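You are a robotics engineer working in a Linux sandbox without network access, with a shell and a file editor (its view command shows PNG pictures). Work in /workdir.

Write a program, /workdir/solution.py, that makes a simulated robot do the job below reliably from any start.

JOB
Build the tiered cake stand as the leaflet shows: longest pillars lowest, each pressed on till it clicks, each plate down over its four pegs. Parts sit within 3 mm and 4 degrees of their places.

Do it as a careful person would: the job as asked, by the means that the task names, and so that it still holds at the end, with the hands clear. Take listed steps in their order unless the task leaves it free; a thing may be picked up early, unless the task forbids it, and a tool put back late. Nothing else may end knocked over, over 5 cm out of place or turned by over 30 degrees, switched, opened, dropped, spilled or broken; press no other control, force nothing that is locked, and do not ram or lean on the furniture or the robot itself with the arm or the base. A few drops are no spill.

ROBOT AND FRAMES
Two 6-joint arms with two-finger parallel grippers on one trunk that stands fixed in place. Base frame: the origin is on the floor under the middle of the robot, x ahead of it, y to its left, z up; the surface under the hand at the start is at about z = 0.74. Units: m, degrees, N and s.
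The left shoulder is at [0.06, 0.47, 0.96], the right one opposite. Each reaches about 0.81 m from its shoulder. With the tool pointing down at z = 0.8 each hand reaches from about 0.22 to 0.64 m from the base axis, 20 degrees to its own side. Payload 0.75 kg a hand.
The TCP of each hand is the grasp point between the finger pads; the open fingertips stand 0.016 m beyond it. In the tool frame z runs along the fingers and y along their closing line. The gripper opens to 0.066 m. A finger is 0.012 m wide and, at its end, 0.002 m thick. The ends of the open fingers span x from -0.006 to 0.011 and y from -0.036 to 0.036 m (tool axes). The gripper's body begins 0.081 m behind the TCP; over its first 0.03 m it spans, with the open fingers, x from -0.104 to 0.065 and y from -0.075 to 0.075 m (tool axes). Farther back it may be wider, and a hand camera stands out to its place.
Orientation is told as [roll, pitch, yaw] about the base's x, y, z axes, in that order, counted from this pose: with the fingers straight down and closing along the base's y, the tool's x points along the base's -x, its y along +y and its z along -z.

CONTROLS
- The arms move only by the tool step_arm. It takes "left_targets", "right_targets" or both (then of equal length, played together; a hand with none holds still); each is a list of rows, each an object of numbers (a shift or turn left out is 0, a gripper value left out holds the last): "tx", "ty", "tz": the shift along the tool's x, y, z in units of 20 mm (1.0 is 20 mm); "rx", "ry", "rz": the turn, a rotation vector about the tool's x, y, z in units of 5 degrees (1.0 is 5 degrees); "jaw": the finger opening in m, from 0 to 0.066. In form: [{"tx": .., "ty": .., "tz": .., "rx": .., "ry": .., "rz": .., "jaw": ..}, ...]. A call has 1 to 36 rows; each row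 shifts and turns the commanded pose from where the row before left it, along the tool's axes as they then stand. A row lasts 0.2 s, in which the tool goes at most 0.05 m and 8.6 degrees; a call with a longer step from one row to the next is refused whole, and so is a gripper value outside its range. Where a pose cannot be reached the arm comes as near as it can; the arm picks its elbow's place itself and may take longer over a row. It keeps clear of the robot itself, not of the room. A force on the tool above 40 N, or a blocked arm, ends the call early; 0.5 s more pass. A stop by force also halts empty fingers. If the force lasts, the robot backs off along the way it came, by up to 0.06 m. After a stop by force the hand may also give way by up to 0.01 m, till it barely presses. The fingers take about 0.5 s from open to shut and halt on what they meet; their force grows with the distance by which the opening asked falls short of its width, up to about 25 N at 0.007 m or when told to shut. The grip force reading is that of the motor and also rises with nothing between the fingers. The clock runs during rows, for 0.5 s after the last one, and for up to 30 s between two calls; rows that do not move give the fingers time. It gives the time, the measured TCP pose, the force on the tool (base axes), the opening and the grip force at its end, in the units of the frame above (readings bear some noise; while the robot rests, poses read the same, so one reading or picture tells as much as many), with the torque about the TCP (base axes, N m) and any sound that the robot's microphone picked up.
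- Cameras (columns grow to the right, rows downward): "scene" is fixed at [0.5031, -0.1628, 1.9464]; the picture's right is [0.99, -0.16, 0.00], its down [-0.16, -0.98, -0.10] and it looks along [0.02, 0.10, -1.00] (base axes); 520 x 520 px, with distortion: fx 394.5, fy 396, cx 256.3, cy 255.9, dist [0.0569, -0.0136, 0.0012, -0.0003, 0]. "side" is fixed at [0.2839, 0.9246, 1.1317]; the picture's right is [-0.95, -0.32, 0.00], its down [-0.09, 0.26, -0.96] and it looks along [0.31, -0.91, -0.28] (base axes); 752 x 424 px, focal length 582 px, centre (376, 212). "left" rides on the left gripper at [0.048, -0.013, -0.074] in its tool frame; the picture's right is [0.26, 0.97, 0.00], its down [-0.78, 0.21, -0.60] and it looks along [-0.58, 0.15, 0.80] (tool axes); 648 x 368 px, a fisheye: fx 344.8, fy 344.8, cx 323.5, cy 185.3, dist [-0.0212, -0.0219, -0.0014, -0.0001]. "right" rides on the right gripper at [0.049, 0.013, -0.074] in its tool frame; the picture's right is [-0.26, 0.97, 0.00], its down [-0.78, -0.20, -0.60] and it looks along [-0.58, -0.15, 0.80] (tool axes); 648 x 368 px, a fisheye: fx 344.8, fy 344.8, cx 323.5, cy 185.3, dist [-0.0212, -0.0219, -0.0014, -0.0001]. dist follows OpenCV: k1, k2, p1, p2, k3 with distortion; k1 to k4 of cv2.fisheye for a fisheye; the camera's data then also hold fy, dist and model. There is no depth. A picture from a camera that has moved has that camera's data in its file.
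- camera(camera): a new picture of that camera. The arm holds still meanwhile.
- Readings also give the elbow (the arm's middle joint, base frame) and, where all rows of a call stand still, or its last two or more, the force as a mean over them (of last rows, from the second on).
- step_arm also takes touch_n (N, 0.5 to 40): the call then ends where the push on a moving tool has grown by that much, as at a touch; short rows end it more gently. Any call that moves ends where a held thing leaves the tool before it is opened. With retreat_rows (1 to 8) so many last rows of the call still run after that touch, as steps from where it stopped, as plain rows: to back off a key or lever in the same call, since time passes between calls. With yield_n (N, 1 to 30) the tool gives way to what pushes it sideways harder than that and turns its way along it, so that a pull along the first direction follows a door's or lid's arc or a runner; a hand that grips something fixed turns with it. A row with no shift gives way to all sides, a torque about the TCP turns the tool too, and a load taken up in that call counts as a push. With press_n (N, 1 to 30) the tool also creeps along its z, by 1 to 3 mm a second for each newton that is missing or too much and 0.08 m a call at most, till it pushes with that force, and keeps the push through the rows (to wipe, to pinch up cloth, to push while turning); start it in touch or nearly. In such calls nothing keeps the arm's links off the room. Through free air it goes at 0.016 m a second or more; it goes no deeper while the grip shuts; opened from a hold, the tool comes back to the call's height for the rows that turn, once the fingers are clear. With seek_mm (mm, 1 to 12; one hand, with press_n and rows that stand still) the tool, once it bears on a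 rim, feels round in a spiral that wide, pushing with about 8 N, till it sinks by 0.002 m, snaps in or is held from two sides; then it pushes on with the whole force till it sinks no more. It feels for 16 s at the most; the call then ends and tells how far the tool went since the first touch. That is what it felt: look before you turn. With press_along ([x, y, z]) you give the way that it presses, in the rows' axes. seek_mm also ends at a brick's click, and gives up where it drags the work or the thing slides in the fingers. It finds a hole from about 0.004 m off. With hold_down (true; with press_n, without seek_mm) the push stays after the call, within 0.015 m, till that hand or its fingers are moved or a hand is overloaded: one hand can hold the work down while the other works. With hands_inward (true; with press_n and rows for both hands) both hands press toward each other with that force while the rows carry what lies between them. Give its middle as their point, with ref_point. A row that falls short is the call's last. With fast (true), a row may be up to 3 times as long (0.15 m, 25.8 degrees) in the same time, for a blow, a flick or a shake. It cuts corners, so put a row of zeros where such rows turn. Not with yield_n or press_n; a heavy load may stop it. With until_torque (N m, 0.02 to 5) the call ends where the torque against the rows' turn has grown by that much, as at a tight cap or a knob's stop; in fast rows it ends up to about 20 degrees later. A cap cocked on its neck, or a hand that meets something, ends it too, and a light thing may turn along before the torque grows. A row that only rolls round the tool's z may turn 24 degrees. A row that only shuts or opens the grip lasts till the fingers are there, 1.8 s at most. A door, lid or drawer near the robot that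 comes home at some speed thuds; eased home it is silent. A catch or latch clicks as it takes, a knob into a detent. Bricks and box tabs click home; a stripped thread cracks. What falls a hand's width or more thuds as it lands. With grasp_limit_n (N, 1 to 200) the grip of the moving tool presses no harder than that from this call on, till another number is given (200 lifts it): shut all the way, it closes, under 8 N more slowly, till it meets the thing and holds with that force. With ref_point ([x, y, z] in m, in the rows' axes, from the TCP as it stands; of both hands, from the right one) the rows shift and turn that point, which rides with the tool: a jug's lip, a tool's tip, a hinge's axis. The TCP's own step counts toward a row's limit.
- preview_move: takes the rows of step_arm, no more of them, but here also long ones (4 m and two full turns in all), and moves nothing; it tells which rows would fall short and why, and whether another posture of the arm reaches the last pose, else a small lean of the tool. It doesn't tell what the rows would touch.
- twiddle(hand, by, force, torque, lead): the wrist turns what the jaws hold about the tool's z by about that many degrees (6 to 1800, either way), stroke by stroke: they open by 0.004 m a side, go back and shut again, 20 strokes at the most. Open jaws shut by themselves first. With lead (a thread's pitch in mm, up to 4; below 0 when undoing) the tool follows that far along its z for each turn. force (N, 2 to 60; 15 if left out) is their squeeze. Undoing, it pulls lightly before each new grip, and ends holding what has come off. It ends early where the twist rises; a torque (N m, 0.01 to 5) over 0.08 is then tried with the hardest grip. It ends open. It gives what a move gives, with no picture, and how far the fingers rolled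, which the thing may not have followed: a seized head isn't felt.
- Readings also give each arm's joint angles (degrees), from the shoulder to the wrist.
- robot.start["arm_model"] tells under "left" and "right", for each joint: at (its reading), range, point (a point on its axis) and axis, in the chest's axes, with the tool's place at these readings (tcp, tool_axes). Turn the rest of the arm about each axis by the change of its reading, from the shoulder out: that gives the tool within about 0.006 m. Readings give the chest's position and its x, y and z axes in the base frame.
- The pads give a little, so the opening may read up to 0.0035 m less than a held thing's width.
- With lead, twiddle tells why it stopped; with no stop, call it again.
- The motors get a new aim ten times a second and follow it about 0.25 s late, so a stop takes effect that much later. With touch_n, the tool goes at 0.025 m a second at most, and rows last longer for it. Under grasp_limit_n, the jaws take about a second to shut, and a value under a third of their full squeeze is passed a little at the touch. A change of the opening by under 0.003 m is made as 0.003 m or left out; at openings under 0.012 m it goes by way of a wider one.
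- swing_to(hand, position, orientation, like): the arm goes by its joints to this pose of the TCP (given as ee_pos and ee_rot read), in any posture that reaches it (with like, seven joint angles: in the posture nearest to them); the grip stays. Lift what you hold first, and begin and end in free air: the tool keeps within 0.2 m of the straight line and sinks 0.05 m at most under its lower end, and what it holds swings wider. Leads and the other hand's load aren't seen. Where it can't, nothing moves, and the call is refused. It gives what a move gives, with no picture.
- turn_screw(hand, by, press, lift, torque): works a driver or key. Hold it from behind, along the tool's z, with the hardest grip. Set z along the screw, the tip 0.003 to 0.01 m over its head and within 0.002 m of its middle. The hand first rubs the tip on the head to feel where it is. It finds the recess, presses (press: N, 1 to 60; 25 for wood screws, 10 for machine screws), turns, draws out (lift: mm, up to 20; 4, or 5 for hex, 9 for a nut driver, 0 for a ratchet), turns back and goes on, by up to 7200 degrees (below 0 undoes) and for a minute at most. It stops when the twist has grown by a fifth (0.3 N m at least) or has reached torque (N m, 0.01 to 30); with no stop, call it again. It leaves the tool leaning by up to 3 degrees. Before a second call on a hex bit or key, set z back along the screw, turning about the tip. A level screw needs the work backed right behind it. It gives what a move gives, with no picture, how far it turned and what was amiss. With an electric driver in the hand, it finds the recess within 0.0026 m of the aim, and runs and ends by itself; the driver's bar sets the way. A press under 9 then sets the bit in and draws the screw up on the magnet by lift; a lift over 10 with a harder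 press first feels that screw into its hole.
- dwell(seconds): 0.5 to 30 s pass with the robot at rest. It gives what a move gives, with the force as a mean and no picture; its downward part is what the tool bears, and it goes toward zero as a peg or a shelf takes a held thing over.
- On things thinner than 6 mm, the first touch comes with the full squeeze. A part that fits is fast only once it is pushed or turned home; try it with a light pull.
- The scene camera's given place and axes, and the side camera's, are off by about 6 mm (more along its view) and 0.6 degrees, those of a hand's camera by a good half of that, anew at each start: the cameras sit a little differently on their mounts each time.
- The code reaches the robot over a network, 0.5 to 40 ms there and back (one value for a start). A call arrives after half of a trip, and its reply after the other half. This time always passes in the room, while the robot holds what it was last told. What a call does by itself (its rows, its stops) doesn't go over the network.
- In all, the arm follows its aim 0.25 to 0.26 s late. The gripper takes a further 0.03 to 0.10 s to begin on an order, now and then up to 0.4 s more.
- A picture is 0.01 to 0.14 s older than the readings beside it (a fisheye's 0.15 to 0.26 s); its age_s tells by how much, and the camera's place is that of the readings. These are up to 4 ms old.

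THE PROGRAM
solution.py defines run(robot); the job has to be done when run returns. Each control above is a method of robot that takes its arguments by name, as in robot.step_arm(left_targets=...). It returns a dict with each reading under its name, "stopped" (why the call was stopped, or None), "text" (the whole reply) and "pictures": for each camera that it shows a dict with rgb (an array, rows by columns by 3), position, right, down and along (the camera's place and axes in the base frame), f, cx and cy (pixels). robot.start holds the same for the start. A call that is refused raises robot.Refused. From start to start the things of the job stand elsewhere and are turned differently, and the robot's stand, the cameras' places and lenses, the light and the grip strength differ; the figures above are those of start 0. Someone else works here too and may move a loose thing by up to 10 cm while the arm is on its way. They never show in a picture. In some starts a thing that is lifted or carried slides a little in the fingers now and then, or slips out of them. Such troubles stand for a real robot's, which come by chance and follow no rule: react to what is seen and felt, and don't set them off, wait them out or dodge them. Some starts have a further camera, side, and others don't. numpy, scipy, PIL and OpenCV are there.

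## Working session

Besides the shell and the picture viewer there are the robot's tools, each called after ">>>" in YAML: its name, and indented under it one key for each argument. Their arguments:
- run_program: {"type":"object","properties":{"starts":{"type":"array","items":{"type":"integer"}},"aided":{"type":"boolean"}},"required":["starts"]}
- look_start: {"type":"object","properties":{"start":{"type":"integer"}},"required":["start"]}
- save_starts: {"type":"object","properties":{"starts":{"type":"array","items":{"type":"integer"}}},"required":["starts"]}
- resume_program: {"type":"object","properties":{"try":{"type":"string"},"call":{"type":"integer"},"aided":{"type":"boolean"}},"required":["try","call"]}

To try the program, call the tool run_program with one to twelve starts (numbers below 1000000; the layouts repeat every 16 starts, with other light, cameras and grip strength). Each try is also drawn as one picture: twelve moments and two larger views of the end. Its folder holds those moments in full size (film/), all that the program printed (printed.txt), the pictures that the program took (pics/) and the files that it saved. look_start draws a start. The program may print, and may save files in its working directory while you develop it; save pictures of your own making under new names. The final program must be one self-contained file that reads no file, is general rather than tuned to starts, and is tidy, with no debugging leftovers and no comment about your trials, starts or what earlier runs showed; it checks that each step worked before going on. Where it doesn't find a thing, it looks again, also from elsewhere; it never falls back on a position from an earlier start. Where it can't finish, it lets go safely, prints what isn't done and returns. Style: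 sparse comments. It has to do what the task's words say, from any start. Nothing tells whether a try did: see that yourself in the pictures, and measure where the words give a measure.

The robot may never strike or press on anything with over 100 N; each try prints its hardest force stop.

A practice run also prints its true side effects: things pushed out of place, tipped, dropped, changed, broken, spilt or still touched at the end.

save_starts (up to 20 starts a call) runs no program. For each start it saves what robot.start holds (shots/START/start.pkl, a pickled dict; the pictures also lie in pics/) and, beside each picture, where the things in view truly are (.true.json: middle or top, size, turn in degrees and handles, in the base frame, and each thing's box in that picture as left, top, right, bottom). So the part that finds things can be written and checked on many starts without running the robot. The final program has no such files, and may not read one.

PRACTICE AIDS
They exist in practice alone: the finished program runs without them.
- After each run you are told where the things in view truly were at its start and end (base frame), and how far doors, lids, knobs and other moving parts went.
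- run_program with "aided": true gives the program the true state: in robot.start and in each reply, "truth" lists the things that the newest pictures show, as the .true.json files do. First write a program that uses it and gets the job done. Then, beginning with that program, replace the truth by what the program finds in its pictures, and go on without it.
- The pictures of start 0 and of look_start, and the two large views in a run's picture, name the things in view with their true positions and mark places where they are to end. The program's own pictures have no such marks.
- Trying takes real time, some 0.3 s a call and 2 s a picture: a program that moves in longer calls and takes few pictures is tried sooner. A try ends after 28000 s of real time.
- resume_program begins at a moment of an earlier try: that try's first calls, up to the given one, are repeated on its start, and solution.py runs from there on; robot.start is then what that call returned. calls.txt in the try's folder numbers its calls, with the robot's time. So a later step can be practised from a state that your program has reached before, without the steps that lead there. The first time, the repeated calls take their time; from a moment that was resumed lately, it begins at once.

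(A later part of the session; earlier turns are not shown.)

```bash
cd /workdir && cat m/c_view.py m/d_track.py; cat t/sub.py t/dbg.py
```

```text
# ---------------------------------------------------------------- pictures

Marks = namedtuple("Marks", "points normals targets sigmas swell")


def no_marks():
    return Marks(np.zeros((0, 3)), np.zeros((0, 2)), np.zeros(0), np.zeros(0), np.zeros(0))


def joined(marks):
    return Marks(*map(np.concatenate, zip(no_marks(), *marks)))


def camera_pose(picture):
    u, _, vt = np.linalg.svd(np.array([picture["right"], picture["down"], picture["along"]], float).T)
    return pose(u @ vt, picture["position"])


def sample(image, pixels):
    return ndimage.map_coordinates(image, [pixels[..., 1], pixels[..., 0]], order=1, mode="nearest")


def peak(scores):
    """The place and height of each row's maximum, and whether it lies inside the row."""
    rows, best = np.arange(len(scores)), scores.argmax(1)
    at = np.clip(best, 1, scores.shape[1] - 2)
    before, top, after = scores[rows, at - 1], scores[rows, at], scores[rows, at + 1]
    shift = 0.5 * (before - after) / np.minimum(before - 2 * top + after, -1e-9)
    return at + np.clip(shift, -1, 1), top, at == best


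def goldness(red, green, blue):
    """About 0.2 on wood and over 0.4 on gold, the narrow white glints on gold included."""
    gold = 1.6 * np.log(green + 6) - np.log(blue + 6) - 0.6 * np.log(red + 6)
    glint = cv2.morphologyEx(green, cv2.MORPH_TOPHAT, cv2.getStructuringElement(cv2.MORPH_ELLIPSE, (19, 19)))
    near = cv2.dilate(cv2.blur(gold, (3, 3)), cv2.getStructuringElement(cv2.MORPH_ELLIPSE, (17, 17))) > 0.4
    return gold + 0.55 * near * np.clip(glint / 30 - 0.3, 0, 1) * np.clip((green - 150) / 60, 0, 1)


class View:
    """A picture, its lens and the camera's pose M."""

    def __init__(self, picture):
        self.rgb = np.asarray(picture["rgb"])
        self.focal = np.array([picture["f"], picture.get("fy", picture["f"])], float)
        self.centre = np.array([picture["cx"], picture["cy"]], float)
        self.k = np.array(picture.get("dist", np.zeros(5)), float)
        self.fisheye = picture.get("model") == "fisheye"
        self.M = camera_pose(picture)
        self.red, self.green, self.blue = cv2.split(cv2.GaussianBlur(self.rgb.astype(np.float32), (0, 0), 0.7))
        self.gold = goldness(self.red, self.green, self.blue)
        self.free = np.zeros(self.blue.shape, np.uint8)
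        self.free[3:-3, 3:-3] = 1

    @property
    def eye(self):
        return self.M[:3, 3]

    def _bent(self, angle):
        t, k = np.minimum(angle, 1.35) ** 2, self.k
        return 1 + t * (k[0] + t * (k[1] + t * (k[2] + t * k[3])))

    def lens(self, X):
        if self.fisheye:
            r = np.hypot(X[..., 0], X[..., 1]) + 1e-12
            angle = np.arctan2(r, X[..., 2])
            return X[..., :2] * (angle * self._bent(angle) / r)[..., None] * self.focal + self.centre
        x, y, k = X[..., 0] / X[..., 2], X[..., 1] / X[..., 2], self.k
        r = np.minimum(x * x + y * y, 2.0)
        g = 1 + r * (k[0] + r * (k[1] + r * k[4]))
        return np.stack([x * g + 2 * k[2] * x * y + k[3] * (r + 2 * x * x),
                         y * g + 2 * k[3] * x * y + k[2] * (r + 2 * y * y)], -1) * self.focal + self.centre

    def project(self, points):
        return self.lens((np.asarray(points) - self.eye) @ self.M[:3, :3])

    def rays(self, pixels):
        """World directions of a hand camera's pixels."""
        m = (pixels - self.centre) / self.focal
        angle = bent = norm(m, axis=-1, keepdims=True) + 1e-12
        for _ in range(4):
            angle = bent / self._bent(angle)
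        return np.concatenate([m * np.sin(angle) / bent, np.cos(angle)], -1) @ self.M[:3, :3].T

    def shows(self, pixels):
        h, w = self.free.shape
        x, y = np.clip(pixels[..., 0], 0, w - 1), np.clip(pixels[..., 1], 0, h - 1)
        return self.free[y.astype(int), x.astype(int)] > 0

    def frames(self, pixel):
        return np.all((pixel > 3) & (pixel < np.array(self.free.shape[::-1]) - 4))

    def reaches(self, points, cylinders, margin):
        to = points - self.eye
        return cylinder_hits(self.eye, unit(to), cylinders) > norm(to, axis=1) - margin

    def sees(self, points, cylinders, margin=0.002):
        return self.shows(self.project(points)) & self.reaches(points, cylinders, margin)

    def outline(self, points):
        return cv2.convexHull(np.clip(self.project(points), -3000, 3000).round().astype(np.int32))

    def silhouette(self, cylinders):
        mask = np.zeros_like(self.free)
        for row in cylinders:
            count = 20 if row[7] < 0.02 else 60
            corners = apply(along(row[3:6], row[:3]), np.vstack([ring(row[7], count), ring(row[7], count, row[6])]))
            ahead = unit(corners - self.eye) @ self.M[:3, 2]
            if ahead.max() > 0.4:
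                cv2.fillConvexPoly(mask, self.outline(corners[ahead > -0.5]), 1)
        return mask

    def hide(self, cylinders):
        self.free[cv2.dilate(self.silhouette(cylinders), np.ones((11, 11))) > 0] = 0

    def hide_fingers(self, tool, jaw, margin):
        h, w = self.free.shape
        hidden = np.zeros_like(self.free)
        for corners in finger_hulls(jaw):
            edges = [np.linspace(a, b, 6) for a, b in itertools.combinations(apply(tool, corners), 2)]
            cv2.fillConvexPoly(hidden, self.outline(np.vstack(edges)), 1)
        y, x = np.ogrid[:h, :w]
        self.free[:] = 0
        self.free[3:-3, 3:-3] = 1
        self.free[cv2.distanceTransform(1 - hidden, cv2.DIST_L2, 3) <= margin] = 0
        self.free[np.hypot(x - self.centre[0], y - self.centre[1]) > 0.96 * self.focal[0]] = 0

    def slopes(self, points, normals):
        """How each point's pixel moves along its normal under a twist of the world."""
        steps = self.project(points[:, None] + 1e-5 * np.eye(3)) - self.project(points)[:, None]
        g = np.einsum("nij,nj->ni", steps, normals) / 1e-5
        return np.hstack([g, np.cross(points, g)])

    def misses(self, marks, M):
        """The marks' errors in pixels for a part at pose M, and their slopes."""
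        points = apply(M, marks.points)
        return (self.project(points) * marks.normals).sum(1) - marks.targets, self.slopes(points, marks.normals)

    def profiles(self, image, pixels, normals, reach):
        return sample(image, pixels[:, None] + np.arange(-reach, reach + 1)[:, None] * normals[:, None])

    def white_of(self, plate):
        r = plate.shape.white
        pixels = self.project(apply(plate.M, np.vstack([ring(0.88 * r, 40), ring(0.4 * r, 20)])))
        pixels = pixels[self.shows(pixels)].astype(int)
        if len(pixels) < 5:
            return np.full(3, 255.0)
        colours = self.rgb[pixels[:, 1], pixels[:, 0]].astype(float)
        return np.median(colours[colours[:, 2] >= np.median(colours[:, 2])], 0) + 1


def find_discs(view, shape, height, around, span, count=3):
    """Likely middles of a white disc of this shape within span of a point."""
    step = 0.002
    radius = shape.white / step
    n = int((span + 1.2 * shape.white) / step)
    offsets = np.arange(-n, n + 1) * step
    grid = np.stack(np.broadcast_arrays(around[0] + offsets, around[1] + offsets[:, None], height), -1)
    pixels = view.project(grid)
    shown = cv2.erode(view.shows(pixels).astype(np.float32), np.ones((5, 5)))
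    blue = cv2.GaussianBlur(sample(view.blue, pixels), (0, 0), 1.0)
    gy, gx = np.gradient(np.log(blue + 25))
    weight = shown / np.maximum(np.hypot(gx, gy), 0.05)
    bright = shown * np.clip(blue / (np.percentile(blue[shown > 0], 97) + 1) if shown.any() else 0, 0, 1)
    m = int(1.15 * radius)
    y, x = np.mgrid[-m:m + 1, -m:m + 1].astype(np.float32)
    r = np.hypot(x, y) + 1e-6

    def total(image, kernel):
        return cv2.filter2D(image.astype(np.float32), -1, kernel.astype(np.float32), borderType=cv2.BORDER_CONSTANT)

    def mean(image, band):
        return total(image, band) / np.maximum(total(shown, band), 0.4 * band.sum())

    score = 0
    for scale in (0.95, 1.0, 1.05):
        band = np.exp(-0.5 * ((r - scale * radius) / 1.5) ** 2)
        edge = -(total(gx * weight, band * x / r) + total(gy * weight, band * y / r))
        score = np.maximum(score, edge / np.maximum(total(shown, band), 0.4 * band.sum()))
    score = score * mean(bright, (r > 0.75 * radius) & (r < 0.92 * radius))
    score[np.hypot(offsets, offsets[:, None]) > span] = 0
    found = []
    for _ in range(count):
        at = np.unravel_index(score.argmax(), score.shape)
        found.append((score[at], grid[at]))
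        score[norm(grid - grid[at], axis=-1) < 0.025] = 0
    return [(value, point) for value, point in found if value > 0.2]


def rim_marks(view, plate, blockers, reach):
    """Where the plate's white face ends or, if the gilding glares, its top. Also how many such points should show."""
    shape, white = plate.shape, view.white_of(plate)
    ways = ring(1, 96)
    ways = ways[view.sees(apply(plate.M, ways * shape.white), blockers)]
    if not len(ways):
        return no_marks(), 0
    inner, outer = (view.project(apply(plate.M, ways * radius)) for radius in (shape.white, shape.radius))
    normals = unit(view.project(apply(plate.M, shape.white * ways @ rot(2, 1e-3))) - inner)[:, ::-1] * [1, -1]
    band = ((outer - inner) * normals).sum(1)
    normals, sigmas = normals * np.sign(band)[:, None], 0.8 + 0.6 * np.maximum(4 - np.abs(band), 0)
    marks, rows, taken = [], np.arange(len(ways)), np.zeros(len(ways), bool)
    for radius, pixels in ((shape.white, inner), (shape.radius, outer)):
        red, blue = (view.profiles(image, pixels, normals, reach + 3) / white[c] for image, c in ((view.red, 0), (view.blue, 2)))
        drop, dimming = blue[:, 1:-3] - blue[:, 3:-1], red[:, 1:-3] - red[:, 3:-1]
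        beyond = pixels + np.maximum(0.55 * np.abs(band), 1.5)[:, None] * normals
        gilt = view.profiles(view.gold, beyond, normals, reach + 1) > 0.36
        gilt |= view.profiles(view.red, beyond, normals, reach + 1) > 0.96 * white[0]
        if pixels is inner:
            edge, merit = drop, (drop - 0.9 * dimming) * np.clip(blue[:, :-4] / 0.75, 0, 1) ** 2
            fitting = (dimming < 0.5 * drop) & (merit > 0.12) & (gilt | (np.abs(band) < 3.5)[:, None])
        else:
            edge, merit = dimming, dimming * (red[:, :-4] > 0.88)
            fitting = (merit > 0.07) & (~gilt | (dimming > 0.55 * drop) & (blue[:, :-4] > 0.5))
        rough = merit.argmax(1)
        at, _, inside = peak(edge - 0.5 * np.maximum(np.abs(np.arange(edge.shape[1]) - rough[:, None]) - 1, 0))
        good = inside & (np.abs(at - rough) < 1.4) & fitting[rows, rough] & ~taken
        at -= reach + 1
        good &= view.shows(pixels + at[:, None] * normals)
        taken |= good
        marks.append(Marks(ways[good] * radius, normals[good], ((pixels * normals).sum(1) + at)[good], sigmas[good],
                           np.ones(good.sum())))
    return joined(marks), len(ways)


def spots_of(plate):
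    """The holes and bare pegs, each as its middle and its profile (radius, height above the middle)."""
    peg = [(PEG_RADIUS, -0.004), (PEG_RADIUS, 0.003), (0.0025, 0.006)]
    return ([(hole + UP * (0.0007 if plate.placed else -0.0004), [(0.005, 0)]) for hole in plate.holes]
            + [(foot + UP * 0.004, peg) for i, foot in enumerate(plate.pegs) if i not in plate.filled])


def blob(pixels):
    """The middle and area of the hull round some pixels."""
    moments = cv2.moments(cv2.convexHull(pixels.astype(np.float32)))
    return np.array([moments["m10"], moments["m01"]]) / (moments["m00"] + 1e-9), moments["m00"]


def spot_marks(view, plate, blockers, reach):
    """Where the holes, pegs and knob show as dark spots, and how many should."""
    marks, expected, face = [], 0, view.white_of(plate)[2]
    knob = [(UP * 0.009, [(KNOB_RADIUS, -0.009), (KNOB_RADIUS, 0.0065), (0.0075, 0.008)])]
    for local, profile in spots_of(plate) + knob * (plate.shape.knob == KNOB_HEIGHT and plate.turn_known):
        point, radius = apply(plate.M, local), profile[0][0]
        around = apply(plate.M, local + ring(1.3 * radius, 8))
        pixel, size = view.project(point), radius * view.focal[0] / norm(point - view.eye)
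        if size < 2.5 or not view.frames(pixel) or not view.reaches(around, blockers, 0.004).all():
            continue
        outline = view.project(apply(plate.M, local + np.vstack([ring(r, 20, z) for r, z in profile])))
        middle, area = blob(outline)
        half = int(np.abs(outline - pixel).max() + 0.3 * size) + reach + 1
        corner = np.maximum(pixel.round().astype(int) - half, 0)
        window = view.blue[corner[1]:corner[1] + 2 * half + 1, corner[0]:corner[0] + 2 * half + 1]
        white = np.percentile(window, 75)
        labels, count = ndimage.label(window < min(0.78 * white, 0.5 * (white + np.percentile(window, 2))))
        cut = set(np.concatenate([labels[0], labels[-1], labels[:, 0], labels[:, -1]]))
        spots = [blob(corner + np.argwhere(labels == label)[:, ::-1]) for label in set(range(1, count + 1)) - cut]
        spots = [(at - middle, abs(np.sqrt(seen / area) + 0.5 / size - 1)) for at, seen in spots if 0.15 < seen / area < 2]
        shift, misfit = min(spots, key=lambda spot: norm(spot[0]), default=(np.inf, 0))
        found = white > 0.55 * face and norm(shift) < reach + 0.4 * size
        expected += bool(found or view.shows(view.project(around)).all())
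        if found:
            sigma = 0.3 + size * max(0.03, 0.6 * misfit - 0.03)
            marks.append(Marks(np.array([local, local]), np.eye(2), pixel + shift, np.full(2, sigma), np.zeros(2)))
    return joined(marks), expected


def best_turn(view, plate, blockers):
    """The turn about its axis that lays the plate's holes and pegs on dark spots."""
    local = np.array([spot for spot, _ in spots_of(plate)])
    turns = rad(np.arange(-45, 45, 1.5))
    points = np.vstack([apply(plate.M, local @ rot(2, turn).T) for turn in turns])
    dark = 1 - sample(cv2.GaussianBlur(view.blue, (0, 0), 1.5), view.project(points)) / view.white_of(plate)[2]
    dark = np.where(view.sees(points, blockers, 0.004), np.clip(dark, 0, 0.6), 0.1)
    return turns[dark.reshape(len(turns), -1).sum(1).argmax()]


# ---------------------------------------------------------------- calibration and tracking

def soft_weights(errors, sigmas):
    return 1 / (sigmas ** 2 + 0.5 * errors ** 2)


class Tracker:
    """An iterated Kalman filter over each arm's errors and the plates' poses.

    An arm's state is its joint offsets, its sag per N m, its camera's mounting error and the small
    error left over in its latest picture.
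    """
    OFFSET, SAG, MOUNT, SLACK, ARM = slice(0, 6), slice(6, 12), slice(12, 18), slice(18, 24), 24
    SLACK_SIGMA = np.r_[[0.0005] * 3, [rad(0.12)] * 3]

    def __init__(self, mounts):
        self.mounts = mounts
        self.plates = [Plate(level) for level in range(4)]
        arm = np.r_[rad([2, 1.5, 1.5, 3, 3, 3]), rad([1e-3, 0.08, 0.15, 0.3, 0.3, 1e-3]),
                    0.0025, 0.0025, 0.004, rad([0.5] * 3), self.SLACK_SIGMA]
        self.P = np.diag(np.r_[arm, arm, np.ones(24), 0.5] ** 2)
        self.x = np.zeros(len(self.P))

    def _arm(self, side):
        first = self.ARM * (side == "left")
        return np.arange(first, first + self.ARM)

    def _plate(self, plate):
        return 2 * self.ARM + 6 * plate.level + np.arange(6)

    def _reset(self, where, values, sigmas):
        self.x[where], self.P[where], self.P[:, where] = values, 0, 0
        self.P[where, where] = np.square(sigmas)

    def _place(self, plate):
        x = self.x[self._plate(plate)]
        plate.M = pose(spin([x[3], x[4], 0]) @ rot(2, x[5]), x[:3])
        while plate.seat is not None:
            self.plates[plate.level - 1].M = plate.M @ inverse(plate.seat)
            plate = self.plates[plate.level - 1]

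    def expect(self, plate, M, across, height, tilt, turn, on=None):
        """Sets a plate's pose and how sure it is, if need be against another plate that it stands on."""
        where = self._plate(plate)
        self._reset(where, np.r_[M[:3, 3], -M[1, 2], M[0, 2], np.arctan2(M[1, 0], M[0, 0])],
                    [across, across, height, tilt, tilt, turn])
        if on:
            tie = np.eye(len(self.x))
            tie[where, self._plate(on)] = 1
            self.P = tie @ self.P @ tie.T
        self._place(plate)

    def loosen(self, plate, across, turn):
        where = self._plate(plate)[[0, 1, 5]]
        self.P[where, where] += np.square([across, across, turn])

    def joint_error(self, side, q, load=0.0):
        x = self.x[self._arm(side)]
        return x[self.OFFSET] + x[self.SAG] * weight_torques(side, q, load)

    def slack(self, side, M, sign=1):
        slack = sign * self.x[self._arm(side)][self.SLACK]
        return pose(spin(slack[3:]) @ M[:3, :3], M[:3, 3] + slack[:3])

    def mount(self, side):
        error = self.x[self._arm(side)][self.MOUNT]
        return self.mounts[side] @ pose(spin(error[3:]), error[:3])

    def _aim(self, view):
        """Sets the view's pose from the state and gives its twists for that arm's state."""
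        tool, axes, points = chain(view.side, view.q + self.joint_error(view.side, view.q, view.load))
        view.tool = self.slack(view.side, tool)
        view.M = view.tool @ self.mount(view.side)
        joints = twists(axes, points)
        return np.hstack([joints, joints * weight_torques(view.side, view.q, view.load),
                          free_twists(view.M[:3, :3].T, view.eye), free_twists(np.eye(3), tool[:3, 3])])

    def _relative(self, view, plate):
        """The plate's twist against the camera for each state."""
        self._place(plate)
        T = np.zeros((6, len(self.x)))
        T[:, self._arm(view.side)] = -self._aim(view)
        T[:, self._plate(plate)] = free_twists(np.eye(3), plate.M[:3, 3])
        return T

    def doubt(self, view, plate, point=np.zeros(3)):
        """How uncertain the place of a point of the plate is, sideways and against the camera."""
        T = self._relative(view, plate)
        shift = np.hstack([np.eye(3), np.cross(apply(plate.M, point), np.eye(3))])[:2] @ T
        return np.sqrt(np.trace(shift @ self.P @ shift.T))

    def begin(self, view):
        arm = self._arm(view.side)
        self._reset(arm[self.SLACK], 0, self.SLACK_SIGMA)
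        self._aim(view)
        doubt = np.sqrt(self.P[arm[self.MOUNT], arm[self.MOUNT]][:3].sum())
        view.hide_fingers(view.tool, view.jaw, 5 + 4000 * doubt)

    def _settle(self, view, plate, marks, prior, stiffness):
        for _ in range(2):
            T = self._relative(view, plate)
            errors, slopes = view.misses(marks, plate.M)
            J = slopes @ T
            J[:, -1] = marks.swell
            errors = errors + marks.swell * self.x[-1]
            w = soft_weights(errors, marks.sigmas)
            A = stiffness + J.T @ (J * w[:, None])
            self.x = self.x - np.linalg.solve(A, stiffness @ (self.x - prior) + J.T @ (w * errors))
        self._relative(view, plate)
        return A, np.abs(view.misses(marks, plate.M)[0] + marks.swell * self.x[-1])

    def _fit(self, view, plate, others, guess):
        prior, stiffness = self.x.copy(), np.linalg.inv(self.P)
        if guess is not None:
            middle = Marks(np.zeros((2, 3)), np.eye(2), view.project(guess), np.ones(2), np.zeros(2))
            errors, slopes = view.misses(middle, plate.M)
            J = slopes @ self._relative(view, plate)
            self.x = self.x - self.P @ J.T @ np.linalg.solve(J @ self.P @ J.T + np.eye(2), errors)
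            self._settle(view, plate, middle, prior, stiffness)
        pixels = int(1.5 * self.doubt(view, plate) * view.focal[0] / norm(view.eye - plate.M[:3, 3]))
        reaches = (10, 6, 5, 4) if guess is not None else (min(max(pixels, 6), 18), 6, 5, 4)
        for reach in reaches:
            blockers = np.vstack([others, solids(plate.pillars())])
            if reach == 5 and spots_of(plate) and not plate.turn_known:
                turn = self._plate(plate)[5]
                self.x[turn] = prior[turn] = self.x[turn] + best_turn(view, plate, blockers)
                self._place(plate)
            rim, rim_count = rim_marks(view, plate, blockers, reach)
            if len(rim.targets) < 18 and guess is not None:
                return False
            spots, spot_count = spot_marks(view, plate, blockers, reach + 2) if reach <= 5 else (no_marks(), 0)
            posts = post_marks(view, plate, others, reach) if reach <= 5 else no_marks()
            A, errors = self._settle(view, plate, joined([rim, posts, spots]), prior, stiffness)
        on_rim = (errors[:len(rim.targets)] < 0.5 + rim.sigmas).sum()
        on_spot = (errors[len(errors) - len(spots.targets):].reshape(-1, 2).max(1) < 3.5 * spots.sigmas[::2]).sum()
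        surprise = (self.x - prior) @ stiffness @ (self.x - prior)
        view.note = (plate.level, on_rim, rim_count, on_spot, spot_count, round(surprise, 1))  # DEV
        view.marks = getattr(view, "marks", {}); view.marks[plate.level] = (rim, spots)  # DEV
        found = (on_rim + 3) / (rim_count + 5) + (on_spot + 0.5) / (spot_count + 1)
        if found < 1.15 or surprise > 40 or (on_spot < 2 and spots_of(plate) and not plate.turn_known):
            return False
        self.P = np.linalg.inv(A)
        plate.turn_known = True
        return True

    def track(self, view, plate, others):
        """Refines the state from one plate. None: it is hardly in view. False: it is not there."""
        self._reset([-1], 0, [0.5])
        doubt, to = self.doubt(view, plate), view.eye - plate.M[:3, 3]
        shown = view.sees(apply(plate.M, ring(plate.shape.white, 32)), np.vstack([others, solids(plate.pillars())]))
        plain = shown.mean() > 0.22
        if not (plain or norm(to) < 0.16) or norm(to) > 0.5 or to[2] < 0.45 * norm(to):
            return None
        discs = find_discs(view, plate.shape, plate.M[2, 3], plate.M[:3, 3], min(3 * doubt + 0.01, 0.16), 2) if plain else []
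        guesses = [None] * int(doubt < 0.004) + [point for _, point in discs]
        prior = self.x.copy()
        for guess in guesses:
            if self._fit(view, plate, others, guess):
                break
            self.x = prior.copy()
            self._relative(view, plate)
        else:
            return False if plain else None
        for other in self.plates:
            self._place(other)
        return True
def sub(f,*pairs):
    s=open('/workdir/m/'+f).read()
    for a,b in pairs:
        assert s.count(a)==1,(f,a,s.count(a)); s=s.replace(a,b)
    open('/workdir/m/'+f,'w').write(s)
exec(open('/workdir/t/common.py').read())
class FakeRobot:
    class Refused(Exception): pass
def pic(run,L,n):
    """picture returned by call n (1-based)"""
    c=L['calls'][n-1]; k=list(c['r']['pictures'])[0]
    files=sorted(glob.glob('/workdir/runs/%s/pics/*.png'%run),key=lambda f:int(f.split('/')[-1].split('_')[0]))
    f=files[-1-sum(x['name']=='camera' for x in L['calls'][n:])]; assert f.endswith(k+'.png'),f
    return dict(c['r']['pictures'][k],rgb=cv2.imread(f)[...,::-1].copy())
def openrun(run):
    run=glob.glob('/workdir/runs/%s*'%run)[0].split('/')[-1]; return run,pickle.load(open('/workdir/runs/%s/log.pkl'%run,'rb'))
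def state(run,L,n,kind=None):
    """builder as of the last snapshot at or before n calls"""
    r=FakeRobot(); r.start=dict(L['begin'],pictures={k:dict(v,rgb=np.zeros((368,648,3),np.uint8)) for k,v in L['begin']['pictures'].items()})
    b=Builder(r); st=[t for t in L['snaps'] if t['n']<=n and kind in(None,t['kind'])][-1]; LOG.restore(b,st,L['table'])
    b.link.readings=([L['begin']]+[c['r'] for c in L['calls'][:n] if c['name']!='camera'])[-1]
    return b
def relook(run,L,n):
    b=state(run,L,n-1); p=pic(run,L,n); side=list(L['calls'][n-1]['r']['pictures'])[0]
    b.link.robot.camera=lambda camera:dict(pictures={camera:p}); arm=[a for a in b.arms if a.side==side][0]
    return b,arm,b.look(arm)
def draw(v,b,extra=()):
    im=v.rgb[...,::-1].copy(); e=cv2.morphologyEx(v.free,cv2.MORPH_GRADIENT,np.ones((2,2)))>0; im[e]=(255,120,0)
    for p in [*b.world.loose,*extra,*(q for pl in b.plates for q in pl.pillars())]:
        im[cv2.morphologyEx(v.silhouette(p.cylinders()),cv2.MORPH_GRADIENT,np.ones((2,2)))>0]=(0,0,255)
    for p in b.plates:
        P=apply(p.M,np.vstack([ring(p.shape.white,60),p.holes,p.pegs+UP*0.01]))
        for a in v.project(P[unit(P-v.eye)@v.M[:3,2]>0.4]): cv2.circle(im,tuple(np.clip(a,-99,999).round().astype(int).tolist()),1,(0,200,0),-1)
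    return im
def truth(L,n,name=''):
    return [(t['name'],t['centre'],t.get('tilt'),t.get('yaw')) for t in L['calls'][n-1]['r'].get('truth',[]) if name in t['name']]
```

```bash
cd /workdir && cat t/ends.py && python3 t/ends.py 031; R=031 python3 t/hang.py 031_start48:253 031_start48:324
```

```text
exec(open('/workdir/t/dbg.py').read())
R=[]
for a in sys.argv[1:]:
  for d in sorted(glob.glob('/workdir/runs/%s*'%a)):
    L=pickle.load(open(d+'/log.pkl','rb')); T=[c['r']['truth'] for c in L['calls'] if c['r'].get('truth')]
    if not T: continue
    last={}
    for tr in T[-12:]:
        for t in tr:
            if 'pillar' not in t['name']: last[t['name']]=t
    if len(last)<4: continue
    P=np.array([t['centre'] for t in true_plates(list(last.values()))])
    if P[3,2]<0.96: continue
    D=np.diff(P[:,:2],axis=0)*1e3; R.append(np.r_[D.ravel(),D.sum(0)]); print(d[14:],D.round().astype(int).tolist(),'total %.1f'%norm(D.sum(0)),[t['yaw']%45 for t in true_plates(list(last.values()))])
R=np.array(R); print('mean',R.mean(0).round(2),'sd',R.std(0).round(2))
031_start41 [[-1, 1], [0, 0], [0, -1]] total 1.0 [1.0, 1.0, 1.0, 1.0]
031_start48 [[0, 1], [-1, 1], [0, 0]] total 2.2 [1.0, 1.0, 1.0, 1.0]
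031_start51 [[0, -1], [1, 0], [-1, -1]] total 2.0 [27.0, 27.0, 27.0, 27.0]
031_start52 [[0, 1], [-1, 0], [0, 1]] total 2.2 [0.0, 0.0, 0.0, 0.0]
031_start55 [[-1, 0], [-1, 1], [-1, 0]] total 3.2 [38.0, 38.0, 38.0, 38.0]
031_start58 [[0, 0], [-1, 1], [0, 0]] total 1.4 [3.0, 3.0, 3.0, 3.0]
031_start59 [[-1, 1], [0, 0], [-1, 0]] total 2.2 [36.0, 36.0, 36.0, 36.0]
031_start61 [[-1, 0], [0, 0], [0, 0]] total 1.0 [6.0, 6.0, 6.0, 5.0]
031_start62 [[-1, 0], [-1, 1], [0, 0]] total 2.2 [0.0, 0.0, 0.0, 0.0]
031_start66 [[-1, 0], [-1, 1], [-1, 0]] total 3.2 [44.0, 44.0, 44.0, 44.0]
mean [-0.6  0.3 -0.5  0.5 -0.4 -0.1 -1.5  0.7] sd [0.49 0.64 0.67 0.5  0.49 0.54 0.92 1.1 ]
031_start48:253 1 0.02 1 31 0 2 [0.  0.1 2. ] [0.1 0.  0. ] tilt 0.8 0 err [ 1.4  2.3 15.6]
031_start48:324 1 0.00 0 31 0 2 [0. 0. 0.] [-0.  0. -0.] tilt 0.7 2 err [ 1.6  2.6 13.1]
```

View /workdir/v/a.png

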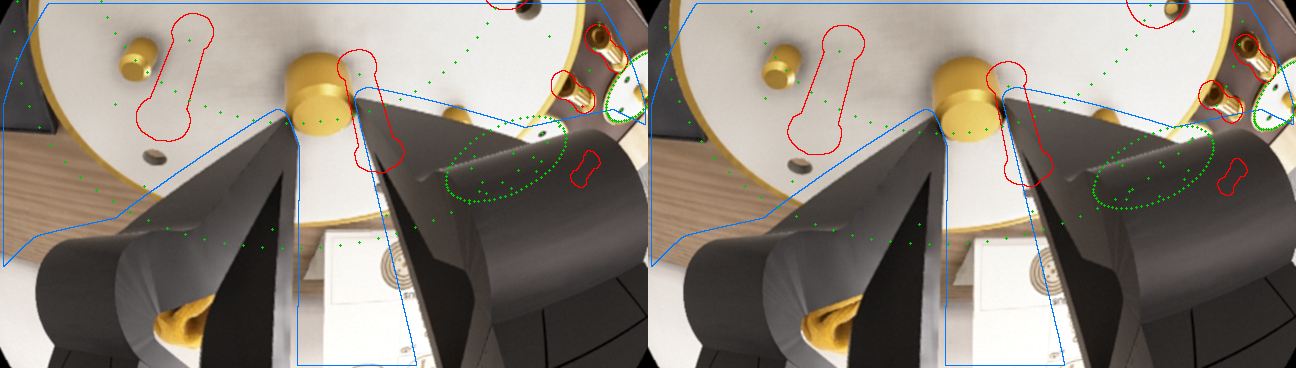

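```bash
cd /workdir && grep -n -E "hang|TROUBLE|press h|plate lies|take .* plate" runs/031_start48/log.txt | sed -n '20,80p'; R=031 python3 t/hang.py | awk '{print}' | cut -c1-150
```

```text
260:   press h 11.9  0.0189
261:  hang 281 False 0.00 [0. 0. 0.] [-0. -0. -0.]
264:   press h 11.4  0.0189
265:   press h 11.4  0.0189
266:  hang 294 False 0.00 [ 0. -0. -0.] [-0.  0. -0.]
269:   press h 18.5  0.0189
270:   press h 18.4  0.0189
271:  hang 311 False 0.00 [0. 0. 0.] [ 0.  0. -0.]
274:   press h 9.8  0.0189
275:   press h 9.7  0.0189
276:  hang 324 True 0.51 [-0.2 -0.1 -7.4] [-0.7  0.1  0.2]
281:   press h 2.0  0.0189
282:   press h 2.0  0.0189
285:  plate lies [-0.6 -1.2 -1.2] [-0.8 -0.8 -1.6 -1.6] 1.9
306:   press h 2.5  0.0165
307:   press h 2.2  0.0165
308:   press h 1.3 snap 0.0165
330:   press h 2.0  0.0165
331:   press h 1.8  0.0165
332:   press h 0.9 snap 0.0165
355:   press h 0.9 snap 0.0165
379:   press h 0.4 snap 0.0162
383:take left plate cost 1.9 [0.633 0.217 0.753] angle 40 0.044 
394:  hang 466 True 0.53 [-0.1  0.3  0.3] [0.3 0.1 0.8]
395:  hang 469 True 0.45 [-0.1  0.2 -0. ] [-0.1  0.1  0.1]
399:   press h -0.8  0.0186
400:   press h -0.8  0.0186
404:  plate lies [-0.3  0.1 -1. ] [-1.  -0.8 -1.  -1.2] 0.4
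428:   press h 0.5  0.0167
429:   press h 0.0  0.0167
430:   press h -0.0  0.0167
431:   press h -0.8 snap 0.0167
451:   press h 0.5 snap 0.0167
472:   press h 1.0  0.0167
473:   press h 0.7  0.0167
474:   press h 0.6  0.0167
475:   press h -0.9 snap 0.0167
498:   press h -0.3 snap 0.0165
501:take left plate cost 1.0 [0.465 0.301 0.753] angle 45 0.044 
512:  hang 603 True 0.39 [-0.7  0.4  0.5] [0.3 0.1 0.2]
513:TROUBLE 604 the left arm was stopped: stopped in row 4 (left hand): the held thing left the tool; the commanded pose is now the measured one
530:take left plate cost 1.0 [0.477 0.282 0.753] angle 45 0.044 
541:  hang 633 True 0.36 [ 0.   0.3 -0.3] [ 0.4  0.1 -0.1]
542:  hang 636 True 0.51 [-0.3  0.4 -0.4] [0.1 0.2 0.1]
545:   press h 2.6  0.0186
546:   press h 0.0  0.0186
550:  plate lies [ 0.3  0.3 -0.9] [-1.1 -1.1 -0.6 -0.7] 0.6
031_start41:153 1 0.73 31 34 4 4 [0.  0.8 0.6] [ 0.2 -0.1  0.1] tilt 0.4 0 err [-1.3  0.9  1.3]
031_start41:156 1 0.81 34 34 4 4 [0.4 0.5 0.2] [ 0.1 -0.   0.3] tilt 0.4 0 err [-2.1  0.1  1.1]
031_start41:277 2 0.44 30 34 5 5 [1.1 0.1 1.2] [-0.2 -0.3  0.6] tilt 0.3 0 err [-3.7  0.2  3.3]
031_start41:280 2 0.62 30 35 5 5 [0.8 0.3 0.3] [-0.1 -0.3 -1. ] tilt 0.6 1 err [-2.6  0.4  1.4]
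031_start41:291 2 0.53 28 35 4 5 [ 0.5 -0.7 -2.5] [-0.1 -0.2 -0.7] tilt 0.2 2 err [-3.3 -0.3  1. ]
031_start41:438 3 0.72 43 49 3 3 [-0.3 -0.5 -0.4] [-0.1  0.2 -0.2] tilt 0.2 0 err [-2.3 -1.8  2.9]
031_start41:441 3 0.69 42 49 3 3 [ 0.6 -1.  -0.4] [ 0.   0.1 -0.2] tilt 1.0 1 err [-0.9 -1.1  2.8]
031_start48:250 1 0.66 29 31 2 3 [-0.5  0.6  0.5] [0.1 0.3 0.5] tilt 0.2 0 err [1.6 2.4 3.6]
031_start48:253 1 0.02 1 31 0 2 [0.  0.1 2. ] [0.1 0.  0. ] tilt 0.8 0 err [ 1.4  2.3 15.6]
031_start48:263 1 0.02 1 31 0 3 [-0.1 -0.1 -1.4] [-0.1 -0.  -0. ] tilt 0.8 1 err [ 1.5  2.5 12.9]
031_start48:271 1 0.00 0 31 0 2 [ 0. -0.  0.] [0. 0. 0.] tilt 0.9 1 err [ 1.7  2.3 15.2]
031_start48:281 1 0.00 0 31 0 2 [ 0. -0.  0.] [ 0. -0.  0.] tilt 0.5 1 err [ 1.5  1.7 13.8]
031_start48:294 1 0.00 0 31 0 2 [ 0. -0.  0.] [-0.  0. -0.] tilt 0.6 0 err [ 1.7  1.6 13. ]
031_start48:311 1 0.00 1 31 0 2 [ 0.  0. -0.] [0. 0. 0.] tilt 0.6 0 err [ 2.4  2.2 10.8]
031_start48:324 1 0.00 0 31 0 2 [0. 0. 0.] [-0.  0. -0.] tilt 0.7 2 err [ 1.6  2.6 13.1]
031_start48:466 2 0.53 32 46 4 5 [-0.1  0.3  0.3] [0.3 0.1 0.8] tilt 0.7 0 err [2.  2.4 1.2]
031_start48:469 2 0.44 32 46 4 5 [-0.2  0.4  0. ] [0.2 0.4 0.6] tilt 0.3 1 err [1.3 1.7 1.7]
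031_start48:603 3 0.39 31 58 3 4 [-0.7  0.4  0.5] [0.3 0.1 0.2] tilt 0.3 0 err [2.8 2.1 1.2]
031_start48:633 3 0.36 34 57 3 4 [ 0.   0.3 -0.3] [ 0.4  0.1 -0.1] tilt 0.4 0 err [2.2 1.9 0.1]
031_start48:636 3 0.51 41 58 3 4 [-0.4  0.7 -0.7] [0.3 0.1 0.1] tilt 0.5 0 err [2.3 1.2 0.4]
031_start51:149 1 0.77 31 31 3 3 [-0.5 -0.3 -0.2] [ 0.1 -0.   0.2] tilt 0.1 0 err [12.   1.1  0.1]
031_start51:152 1 0.77 30 31 3 3 [-0.4 -0.3 -0.2] [ 0.3 -0.3 -0.1] tilt 0.8 1 err [10.   1.   1.2]
031_start51:167 1 0.76 30 30 3 3 [-0.6 -0.5  0.2] [ 0.1  0.2 -0.2] tilt 0.7 1 err [9.7 1.6 2.9]
031_start51:181 1 0.73 25 28 3 3 [-0.9 -0.8  0.6] [ 0.1  0.3 -0. ] tilt 0.3 1 err [9.5 1.  1.9]
031_start51:190 1 0.73 27 28 3 3 [-0.7 -0.6  0.4] [ 0.1  0.3 -0. ] tilt 0.3 1 err [9.8 1.3 2.2]
031_start51:202 1 0.73 27 28 3 3 [-0.7 -0.4  0.3] [ 0.1  0.3 -0.1] tilt 0.7 1 err [9.9 1.1 3.2]
031_start51:216 1 0.77 27 27 3 3 [-1.  -0.9  0.6] [0.  0.3 0.1] tilt 0.4 1 err [9.4 0.9 2.5]
031_start51:406 2 0.79 41 41 4 5 [-0.3 -0.4  0.4] [0.  0.1 0.1] tilt 0.7 0 err [11.4  1.9  1.7]
031_start51:409 2 0.82 41 41 5 5 [-0.4  0.3  0.3] [ 0.1 -0.   0.3] tilt 0.6 1 err [10.6  3.   1.5]
031_start51:554 3 0.66 39 47 2 2 [-1.2  0.2 -0.7] [-0.2 -0.   0. ] tilt 1.2 1 err [ 9.3  3.3 -0.2]
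031_start51:557 3 0.83 46 46 2 2 [-0.3 -0.2  0. ] [0.3 0.2 0.2] tilt 0.4 1 err [8.9 3.4 1.3]
031_start52:170 1 0.74 25 25 4 4 [ 0.4 -0.8  0.3] [-0.2 -0.1 -0.5] tilt 0.3 0 err [-1.8  0.2 -0.3]
031_start52:173 1 0.72 25 25 4 4 [-0.1 -0.7  0.1] [-0.1 -0.2 -0.4] tilt 0.4 0 err [-3.6  0.4  0.5]
031_start52:320 2 0.79 38 39 4 4 [-0.6 -0.1 -0.2] [-0.   0.1  0.1] tilt 1.1 1 err [-5.2  2.3  0.6]
031_start52:323 2 0.79 38 39 4 4 [-0.6 -0.  -0.5] [-0.2  0.1  0.1] tilt 0.6 1 err [-4.3  2.8  0.4]
031_start52:338 2 0.75 35 39 4 4 [-1.1 -0.2  0.1] [-0.3  0.4 -0.4] tilt 0.7 1 err [-4.1  2.5  1.1]
031_start52:492 3 0.83 48 48 3 3 [-0.7  0.8 -0.7] [-0.2  0.3 -0.2] tilt 0.1 0 err [-5.3  3.  -1.5]
031_start52:495 3 0.81 46 47 3 3 [-1.7 -0.1 -0. ] [-0.1  0.3 -0.1] tilt 0.8 1 err [-4.6  2.6  0.1]
031_start55:202 1 0.68 26 30 2 2 [ 0.1  0.  -0.1] [-0.  -0.  -0.3] tilt 0.3 0 err [-3.8 -1.   0.4]
031_start55:205 1 0.68 28 30 2 2 [-0.3 -0.3  0.3] [-0.1 -0.1  0.2] tilt 0.5 0 err [-4.7  0.   0.7]
031_start55:324 2 0.66 39 48 2 5 [1.  0.6 0.7] [-0.2  0.2  0. ] tilt 0.2 0 err [-3.1 -1.1  0.8]
031_start55:327 2 0.50 39 48 3 5 [ 0.8 -0.5 -0.2] [-0.4  0.3 -0.6] tilt 0.6 0 err [-2.5 -0.5 -1.3]
031_start55:450 3 0.82 46 47 2 2 [-0.2  0.2 -0. ] [-0.3 -0.1  0.3] tilt 0.4 0 err [-2.8 -1.2  0.5]
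031_start55:453 3 0.75 44 46 2 2 [ 1.8 -0.5  0.3] [0.7 0.3 0.3] tilt 1.1 1 err [-2.4 -2.6 -0.5]
031_start58:235 1 0.72 25 25 2 2 [ 0.1  0.4 -0.2] [ 0.2 -0.1 -0.2] tilt 0.3 0 err [-3.9 -1.1  0.2]
031_start58:238 1 0.70 26 26 2 2 [-0.7 -0.1  0.3] [ 0.1 -0.1  0. ] tilt 0.5 1 err [-3.8 -1.4  1.4]
031_start58:371 2 0.61 45 54 3 5 [ 0.2 -0.4  1. ] [ 0.3  0.4 -0.5] tilt 0.5 0 err [-2.6 -0.9  1.3]
031_start58:374 2 0.64 47 54 4 6 [ 0.2 -0.4  1.4] [ 0.1  0.2 -0.6] tilt 0.4 0 err [-2.2 -0.7 -0. ]
031_start58:558 3 0.67 59 70 3 4 [ 0.5 -0.1 -0.6] [ 0.   0.1 -0.2] tilt 0.2 0 err [-3.2 -1.   1. ]
031_start58:561 3 0.56 51 70 3 4 [-0.3  0.9 -0.6] [ 0.4  0.2 -0.5] tilt 0.2 0 err [-2.7 -1.2 -0.9]
031_start59:194 1 0.75 24 24 3 3 [-0.6 -0.2 -0.2] [-0.1  0.1  0. ] tilt 0.8 1 err [-2.7 -4.6  1.8]
031_start59:197 1 0.71 24 24 2 2 [-0.5 -0.7  0.3] [-0.1  0.2  0.3] tilt 0.4 1 err [ 0.3 -3.8  0.6]
031_start59:331 2 0.75 34 35 5 5 [ 0.9 -0.8  1.7] [-0.3 -0.6  0. ] tilt 0.3 0 err [ 3.2 -4.8  0.4]
031_start59:334 2 0.71 33 35 4 5 [ 0.8 -0.8  1.9] [-0.2 -0.5  0. ] tilt 0.0 0 err [ 2.  -3.3 -0.1]
031_start59:470 3 0.80 47 47 2 2 [1.3 0.2 0.9] [ 0.  -0.3 -0. ] tilt 0.5 0 err [ 4.5 -3.  -0.9]
031_start59:473 3 0.83 45 46 2 2 [ 1.  -1.   0.8] [0.4 0.  0.4] tilt 0.6 1 err [ 1.3 -3.4  0.4]
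031_start61:212 1 0.76 29 29 3 3 [ 0.3 -0.2 -0.1] [-0.1 -0.1 -0.1] tilt 0.2 0 err [3.2 2.1 1.8]
031_start61:215 1 0.73 29 29 3 3 [-0.  -0.2 -0.3] [-0.1  0.1 -0.1] tilt 0.3 0 err [ 3.1  1.9 -0.2]
031_start61:351 2 0.63 46 56 2 5 [-0.2  0.5  0.3] [ 0.3  0.2 -0.7] tilt 0.5 0 err [5.2 2.6 0.7]
031_start61:354 2 0.60 44 55 2 6 [-0.4  0.5  0.3] [ 0.2  0.2 -0.4] tilt 0.4 1 err [4.9 1.6 1.6]
031_start61:506 3 0.52 49 68 3 4 [1.4 1.  0.5] [ 0.2 -0.3 -0.1] tilt 0.6 1 err [3.1 2.8 1.6]
031_start61:509 3 0.56 53 69 3 4 [ 1.2  0.9 -0. ] [ 0.1  0.2 -0.3] tilt 0.3 1 err [4.6 1.8 0.4]
031_start62:190 1 0.74 24 24 2 2 [ 0.2  0.1 -0. ] [ 0.1 -0.1 -0.4] tilt 0.4 1 err [2.9 2.  0.5]
031_start62:193 1 0.72 25 25 2 2 [-0.1  0.1 -0. ] [0.1 0.1 0.1] tilt 0.6 0 err [0.9 1.4 0.1]
031_start62:343 2 0.76 40 40 4 4 [ 0.3 -0.3 -0.4] [ 0.3 -0.  -0.5] tilt 0.4 0 err [-0.3  2.1  0.1]
031_start62:346 2 0.74 37 39 4 4 [ 0.1 -0.5  0.2] [ 0.1  0.  -0.1] tilt 0.4 1 err [0.8 1.6 0.6]
031_start62:471 3 0.54 34 49 3 4 [0.2 0.1 0.5] [ 0.2 -0.   0.5] tilt 0.2 0 err [-0.2  2.3  0.6]
031_start62:474 3 0.56 38 49 1 3 [ 1.1 -2.  -2.9] [ 0.3 -0.  -0.4] tilt 0.8 1 err [ 3.3 -2.1 -2.5]
031_start62:487 3 0.54 39 49 1 3 [ 0.9 -1.9 -2.5] [ 0.2 -0.  -0.4] tilt 0.2 0 err [ 2.7 -1.9 -2.8]
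031_start62:500 3 0.54 38 50 1 3 [ 0.9 -1.7 -2.5] [ 0.1 -0.  -0.4] tilt 0.3 1 err [ 2.8 -1.5 -2.8]
031_start62:510 3 0.57 40 50 1 3 [ 1.1 -1.7 -2.7] [ 0.2 -0.  -0.4] tilt 0.5 0 err [ 3.  -2.1 -3.2]
031_start62:519 3 0.54 34 49 1 4 [ 0.6 -1.4 -2.7] [ 0.3 -0.1  0. ] tilt 0.9 0 err [ 2.2 -1.5 -2.7]
031_start62:532 3 0.42 33 48 1 3 [ 0.4 -0.7 -2.2] [ 0.6 -0.1  0.2] tilt 1.5 0 err [ 2.2 -1.1 -2.8]
031_start62:543 3 0.54 34 49 1 4 [ 0.7 -1.3 -2.5] [ 0. -0.  0.] tilt 1.1 1 err [ 2.8 -1.3 -2.4]
031_start62:556 3 0.51 33 49 1 4 [ 0.7 -1.3 -2.7] [ 0.1 -0.1  0.2] tilt 1.2 1 err [ 2.8 -1.1 -3.3]
031_start66:195 1 0.71 24 24 2 2 [-0.2  0.4 -0.1] [0.2 0.2 0.1] tilt 0.4 0 err [-3.4 -3.8 -1.2]
031_start66:198 1 0.71 24 24 2 2 [-0.5 -0.2  0.1] [0.1 0.3 0.5] tilt 0.2 0 err [-2.3 -2.5  0.4]
031_start66:322 2 0.66 46 54 5 6 [ 0.5 -0.6  0.3] [0.4 0.3 0.1] tilt 0.9 0 err [-2.1 -3.6  1. ]
031_start66:325 2 0.61 43 54 5 6 [ 0.4 -0.3  0.3] [ 0.3  0.5 -0.1] tilt 0.6 0 err [-2.  -2.4 -0. ]
031_start66:459 3 0.68 53 64 3 4 [ 0.  -0.8  0.6] [ 0.   0.1 -0.1] tilt 0.2 0 err [-2.2 -3.5  0.7]
031_start66:462 3 0.46 44 63 3 4 [ 0.1  0.5 -0.2] [ 0.6  0.3 -0.5] tilt 1.4 1 err [-1.8 -1.7  0.1]
```

```bash
cd /workdir && R=031 python3 t/hang.py 031_start62:471 031_start62:474 031_start62:500 031_start62:556; grep -n -A60 "hang 471" runs/031_start62/log.txt | cut -c1-150
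```

```text
031_start62:471 3 0.54 34 49 3 4 [0.2 0.1 0.5] [ 0.2 -0.   0.5] tilt 0.2 0 err [-0.2  2.3  0.6]
031_start62:474 3 0.56 38 49 1 3 [ 1.1 -2.  -2.9] [ 0.3 -0.  -0.4] tilt 0.8 1 err [ 3.3 -2.1 -2.5]
031_start62:500 3 0.54 38 50 1 3 [ 0.9 -1.7 -2.5] [ 0.1 -0.  -0.4] tilt 0.3 1 err [ 2.8 -1.5 -2.8]
031_start62:556 3 0.51 33 49 1 4 [ 0.7 -1.3 -2.7] [ 0.1 -0.1  0.2] tilt 1.2 1 err [ 2.8 -1.1 -3.3]
410:  hang 471 True 0.54 [0.2 0.1 0.5] [ 0.2 -0.   0.5]
411-  OFF 472 left [ 0.   1.3 -2.   0.1  0.8 -0. ] [0.464 0.029 1.011]
412-  OFF 473 left [ 0.   1.5 -1.6 -0.1  0.9  0.2] [0.464 0.03  0.987]
413-  hang 474 True 0.60 [ 1.1 -1.7 -3.4] [ 0.2  0.  -0.5]
414-    miss 479 [-0.3  0.1 11.1] 0.2
415-    miss 480 [-0.5  0.3  4.3] 0.4
416-    miss 481 [-0.3 -0.   4.3] 0.8
417-   press h 4.0  0.0187
418-   press h 4.2  0.0187
419-  hang 487 True 0.57 [-0.1 -0.2  0.4] [-0.3  0.1 -0.4]
420-    miss 492 [-0.2 -0.3 13. ] 0.5
421-    miss 493 [ 0.4 -1.   4.7] 0.8
422-    miss 494 [ 0.3 -0.8  4.8] 1.1
423-   press h 4.8  0.0187
424-   press h 4.8  0.0187
425-  hang 500 True 0.58 [ 0.   0.1 -0. ] [-0.6  0.1 -0.2]
426-    miss 502 [ 0.2 -0.1 11.8] 0.3
427-    miss 503 [ 0.8 -0.7  4.7] 0.4
428-    miss 504 [ 0.7 -0.6  4.7] 0.7
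429-   press h 4.5  0.0187
430-   press h 4.4  0.0187
431-  hang 510 True 0.53 [ 0.1  0.  -0.2] [-0.3  0.1  0.1]
432-    miss 511 [ 0.  -0.4 13.1] 0.3
433-    miss 512 [-0.4  0.4  4.7] 0.5
434-    miss 513 [-0.2  0.2  4.8] 0.7
435-   press h 4.8  0.0187
436-   press h 4.2  0.0187
437-  hang 519 True 0.64 [-0.1 -0.1  0.1] [-0.3  0.  -0.1]
438-    miss 525 [-0.8  0.5 14.7] 0.3
439-    miss 526 [-0.4 -0.   5.9] 0.6
440-   press h 4.7  0.0187
441-   press h 4.7  0.0187
442-  hang 532 True 0.62 [0.1 0.1 0.3] [-0.1  0.1  0.1]
443-    miss 535 [-0.2 -0.1 13.6] 0.3
444-    miss 536 [ 0.4 -0.8  6.5] 0.7
445-    miss 537 [ 0.4 -1.1  5.3] 1.0
446-   press h 5.3  0.0187
447-   press h 4.8  0.0187
448-  hang 543 True 0.58 [-0.1  0.1 -0.1] [-0.3  0.  -0. ]
449-    miss 549 [-0.1  0.3 14.6] 0.3
450-    miss 550 [ 0.6 -0.2  5.5] 0.6
451-   press h 5.1  0.0187
452-   press h 4.9  0.0187
453-  hang 556 True 0.61 [ 0.1 -0.3 -0.2] [-0.2  0.  -0. ]
454-    miss 562 [ 0.3 -0.3 14.5] 0.9
455-    miss 563 [ 0.5 -0.7  3.6] 1.1
456-    miss 564 [ 0.5 -1.1  2.7] 1.2
457-   press h 1.2  0.0187
458-   press h -0.7  0.0187
459-  track 571 True (3, (51), 96, (3), 3, (3.3)) doubt 0.6 slack [-0.  0.  0.]
460-  track 571 True (2, (18), 39, (1), 1, (0.7)) doubt 0.5 slack [-0.1  0.1 -0. ]
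461- view left gain 11.6 of 12 [53. 31. 42. -5. 95. 21.]
462-  plate lies [-0.2  0.5 -0.8] [ 1.4 -0.5 -2.9 -1. ] 0.8
463-  track 573 True (2, (45), 56, (0), 0, (0.8)) doubt 0.4 slack [ 0.1 -0.1  0.1]
464-  track 573 True (3, (96), 96, (4), 4, (12.5)) doubt 0.2 slack [0.2 0.1 0.2]
465- view left gain 5.7 of 12 [ 29.  24.  65.  40.  71. 112.]
466-  plate lies [ 0.2  0.  -1.5] [-0.  -1.3 -2.9 -1.7] 0.4
467-  OFF 574 left [ 0.9 -1.4  0.1 -0.2  0.1  1. ] [0.321 0.512 1.174]
```

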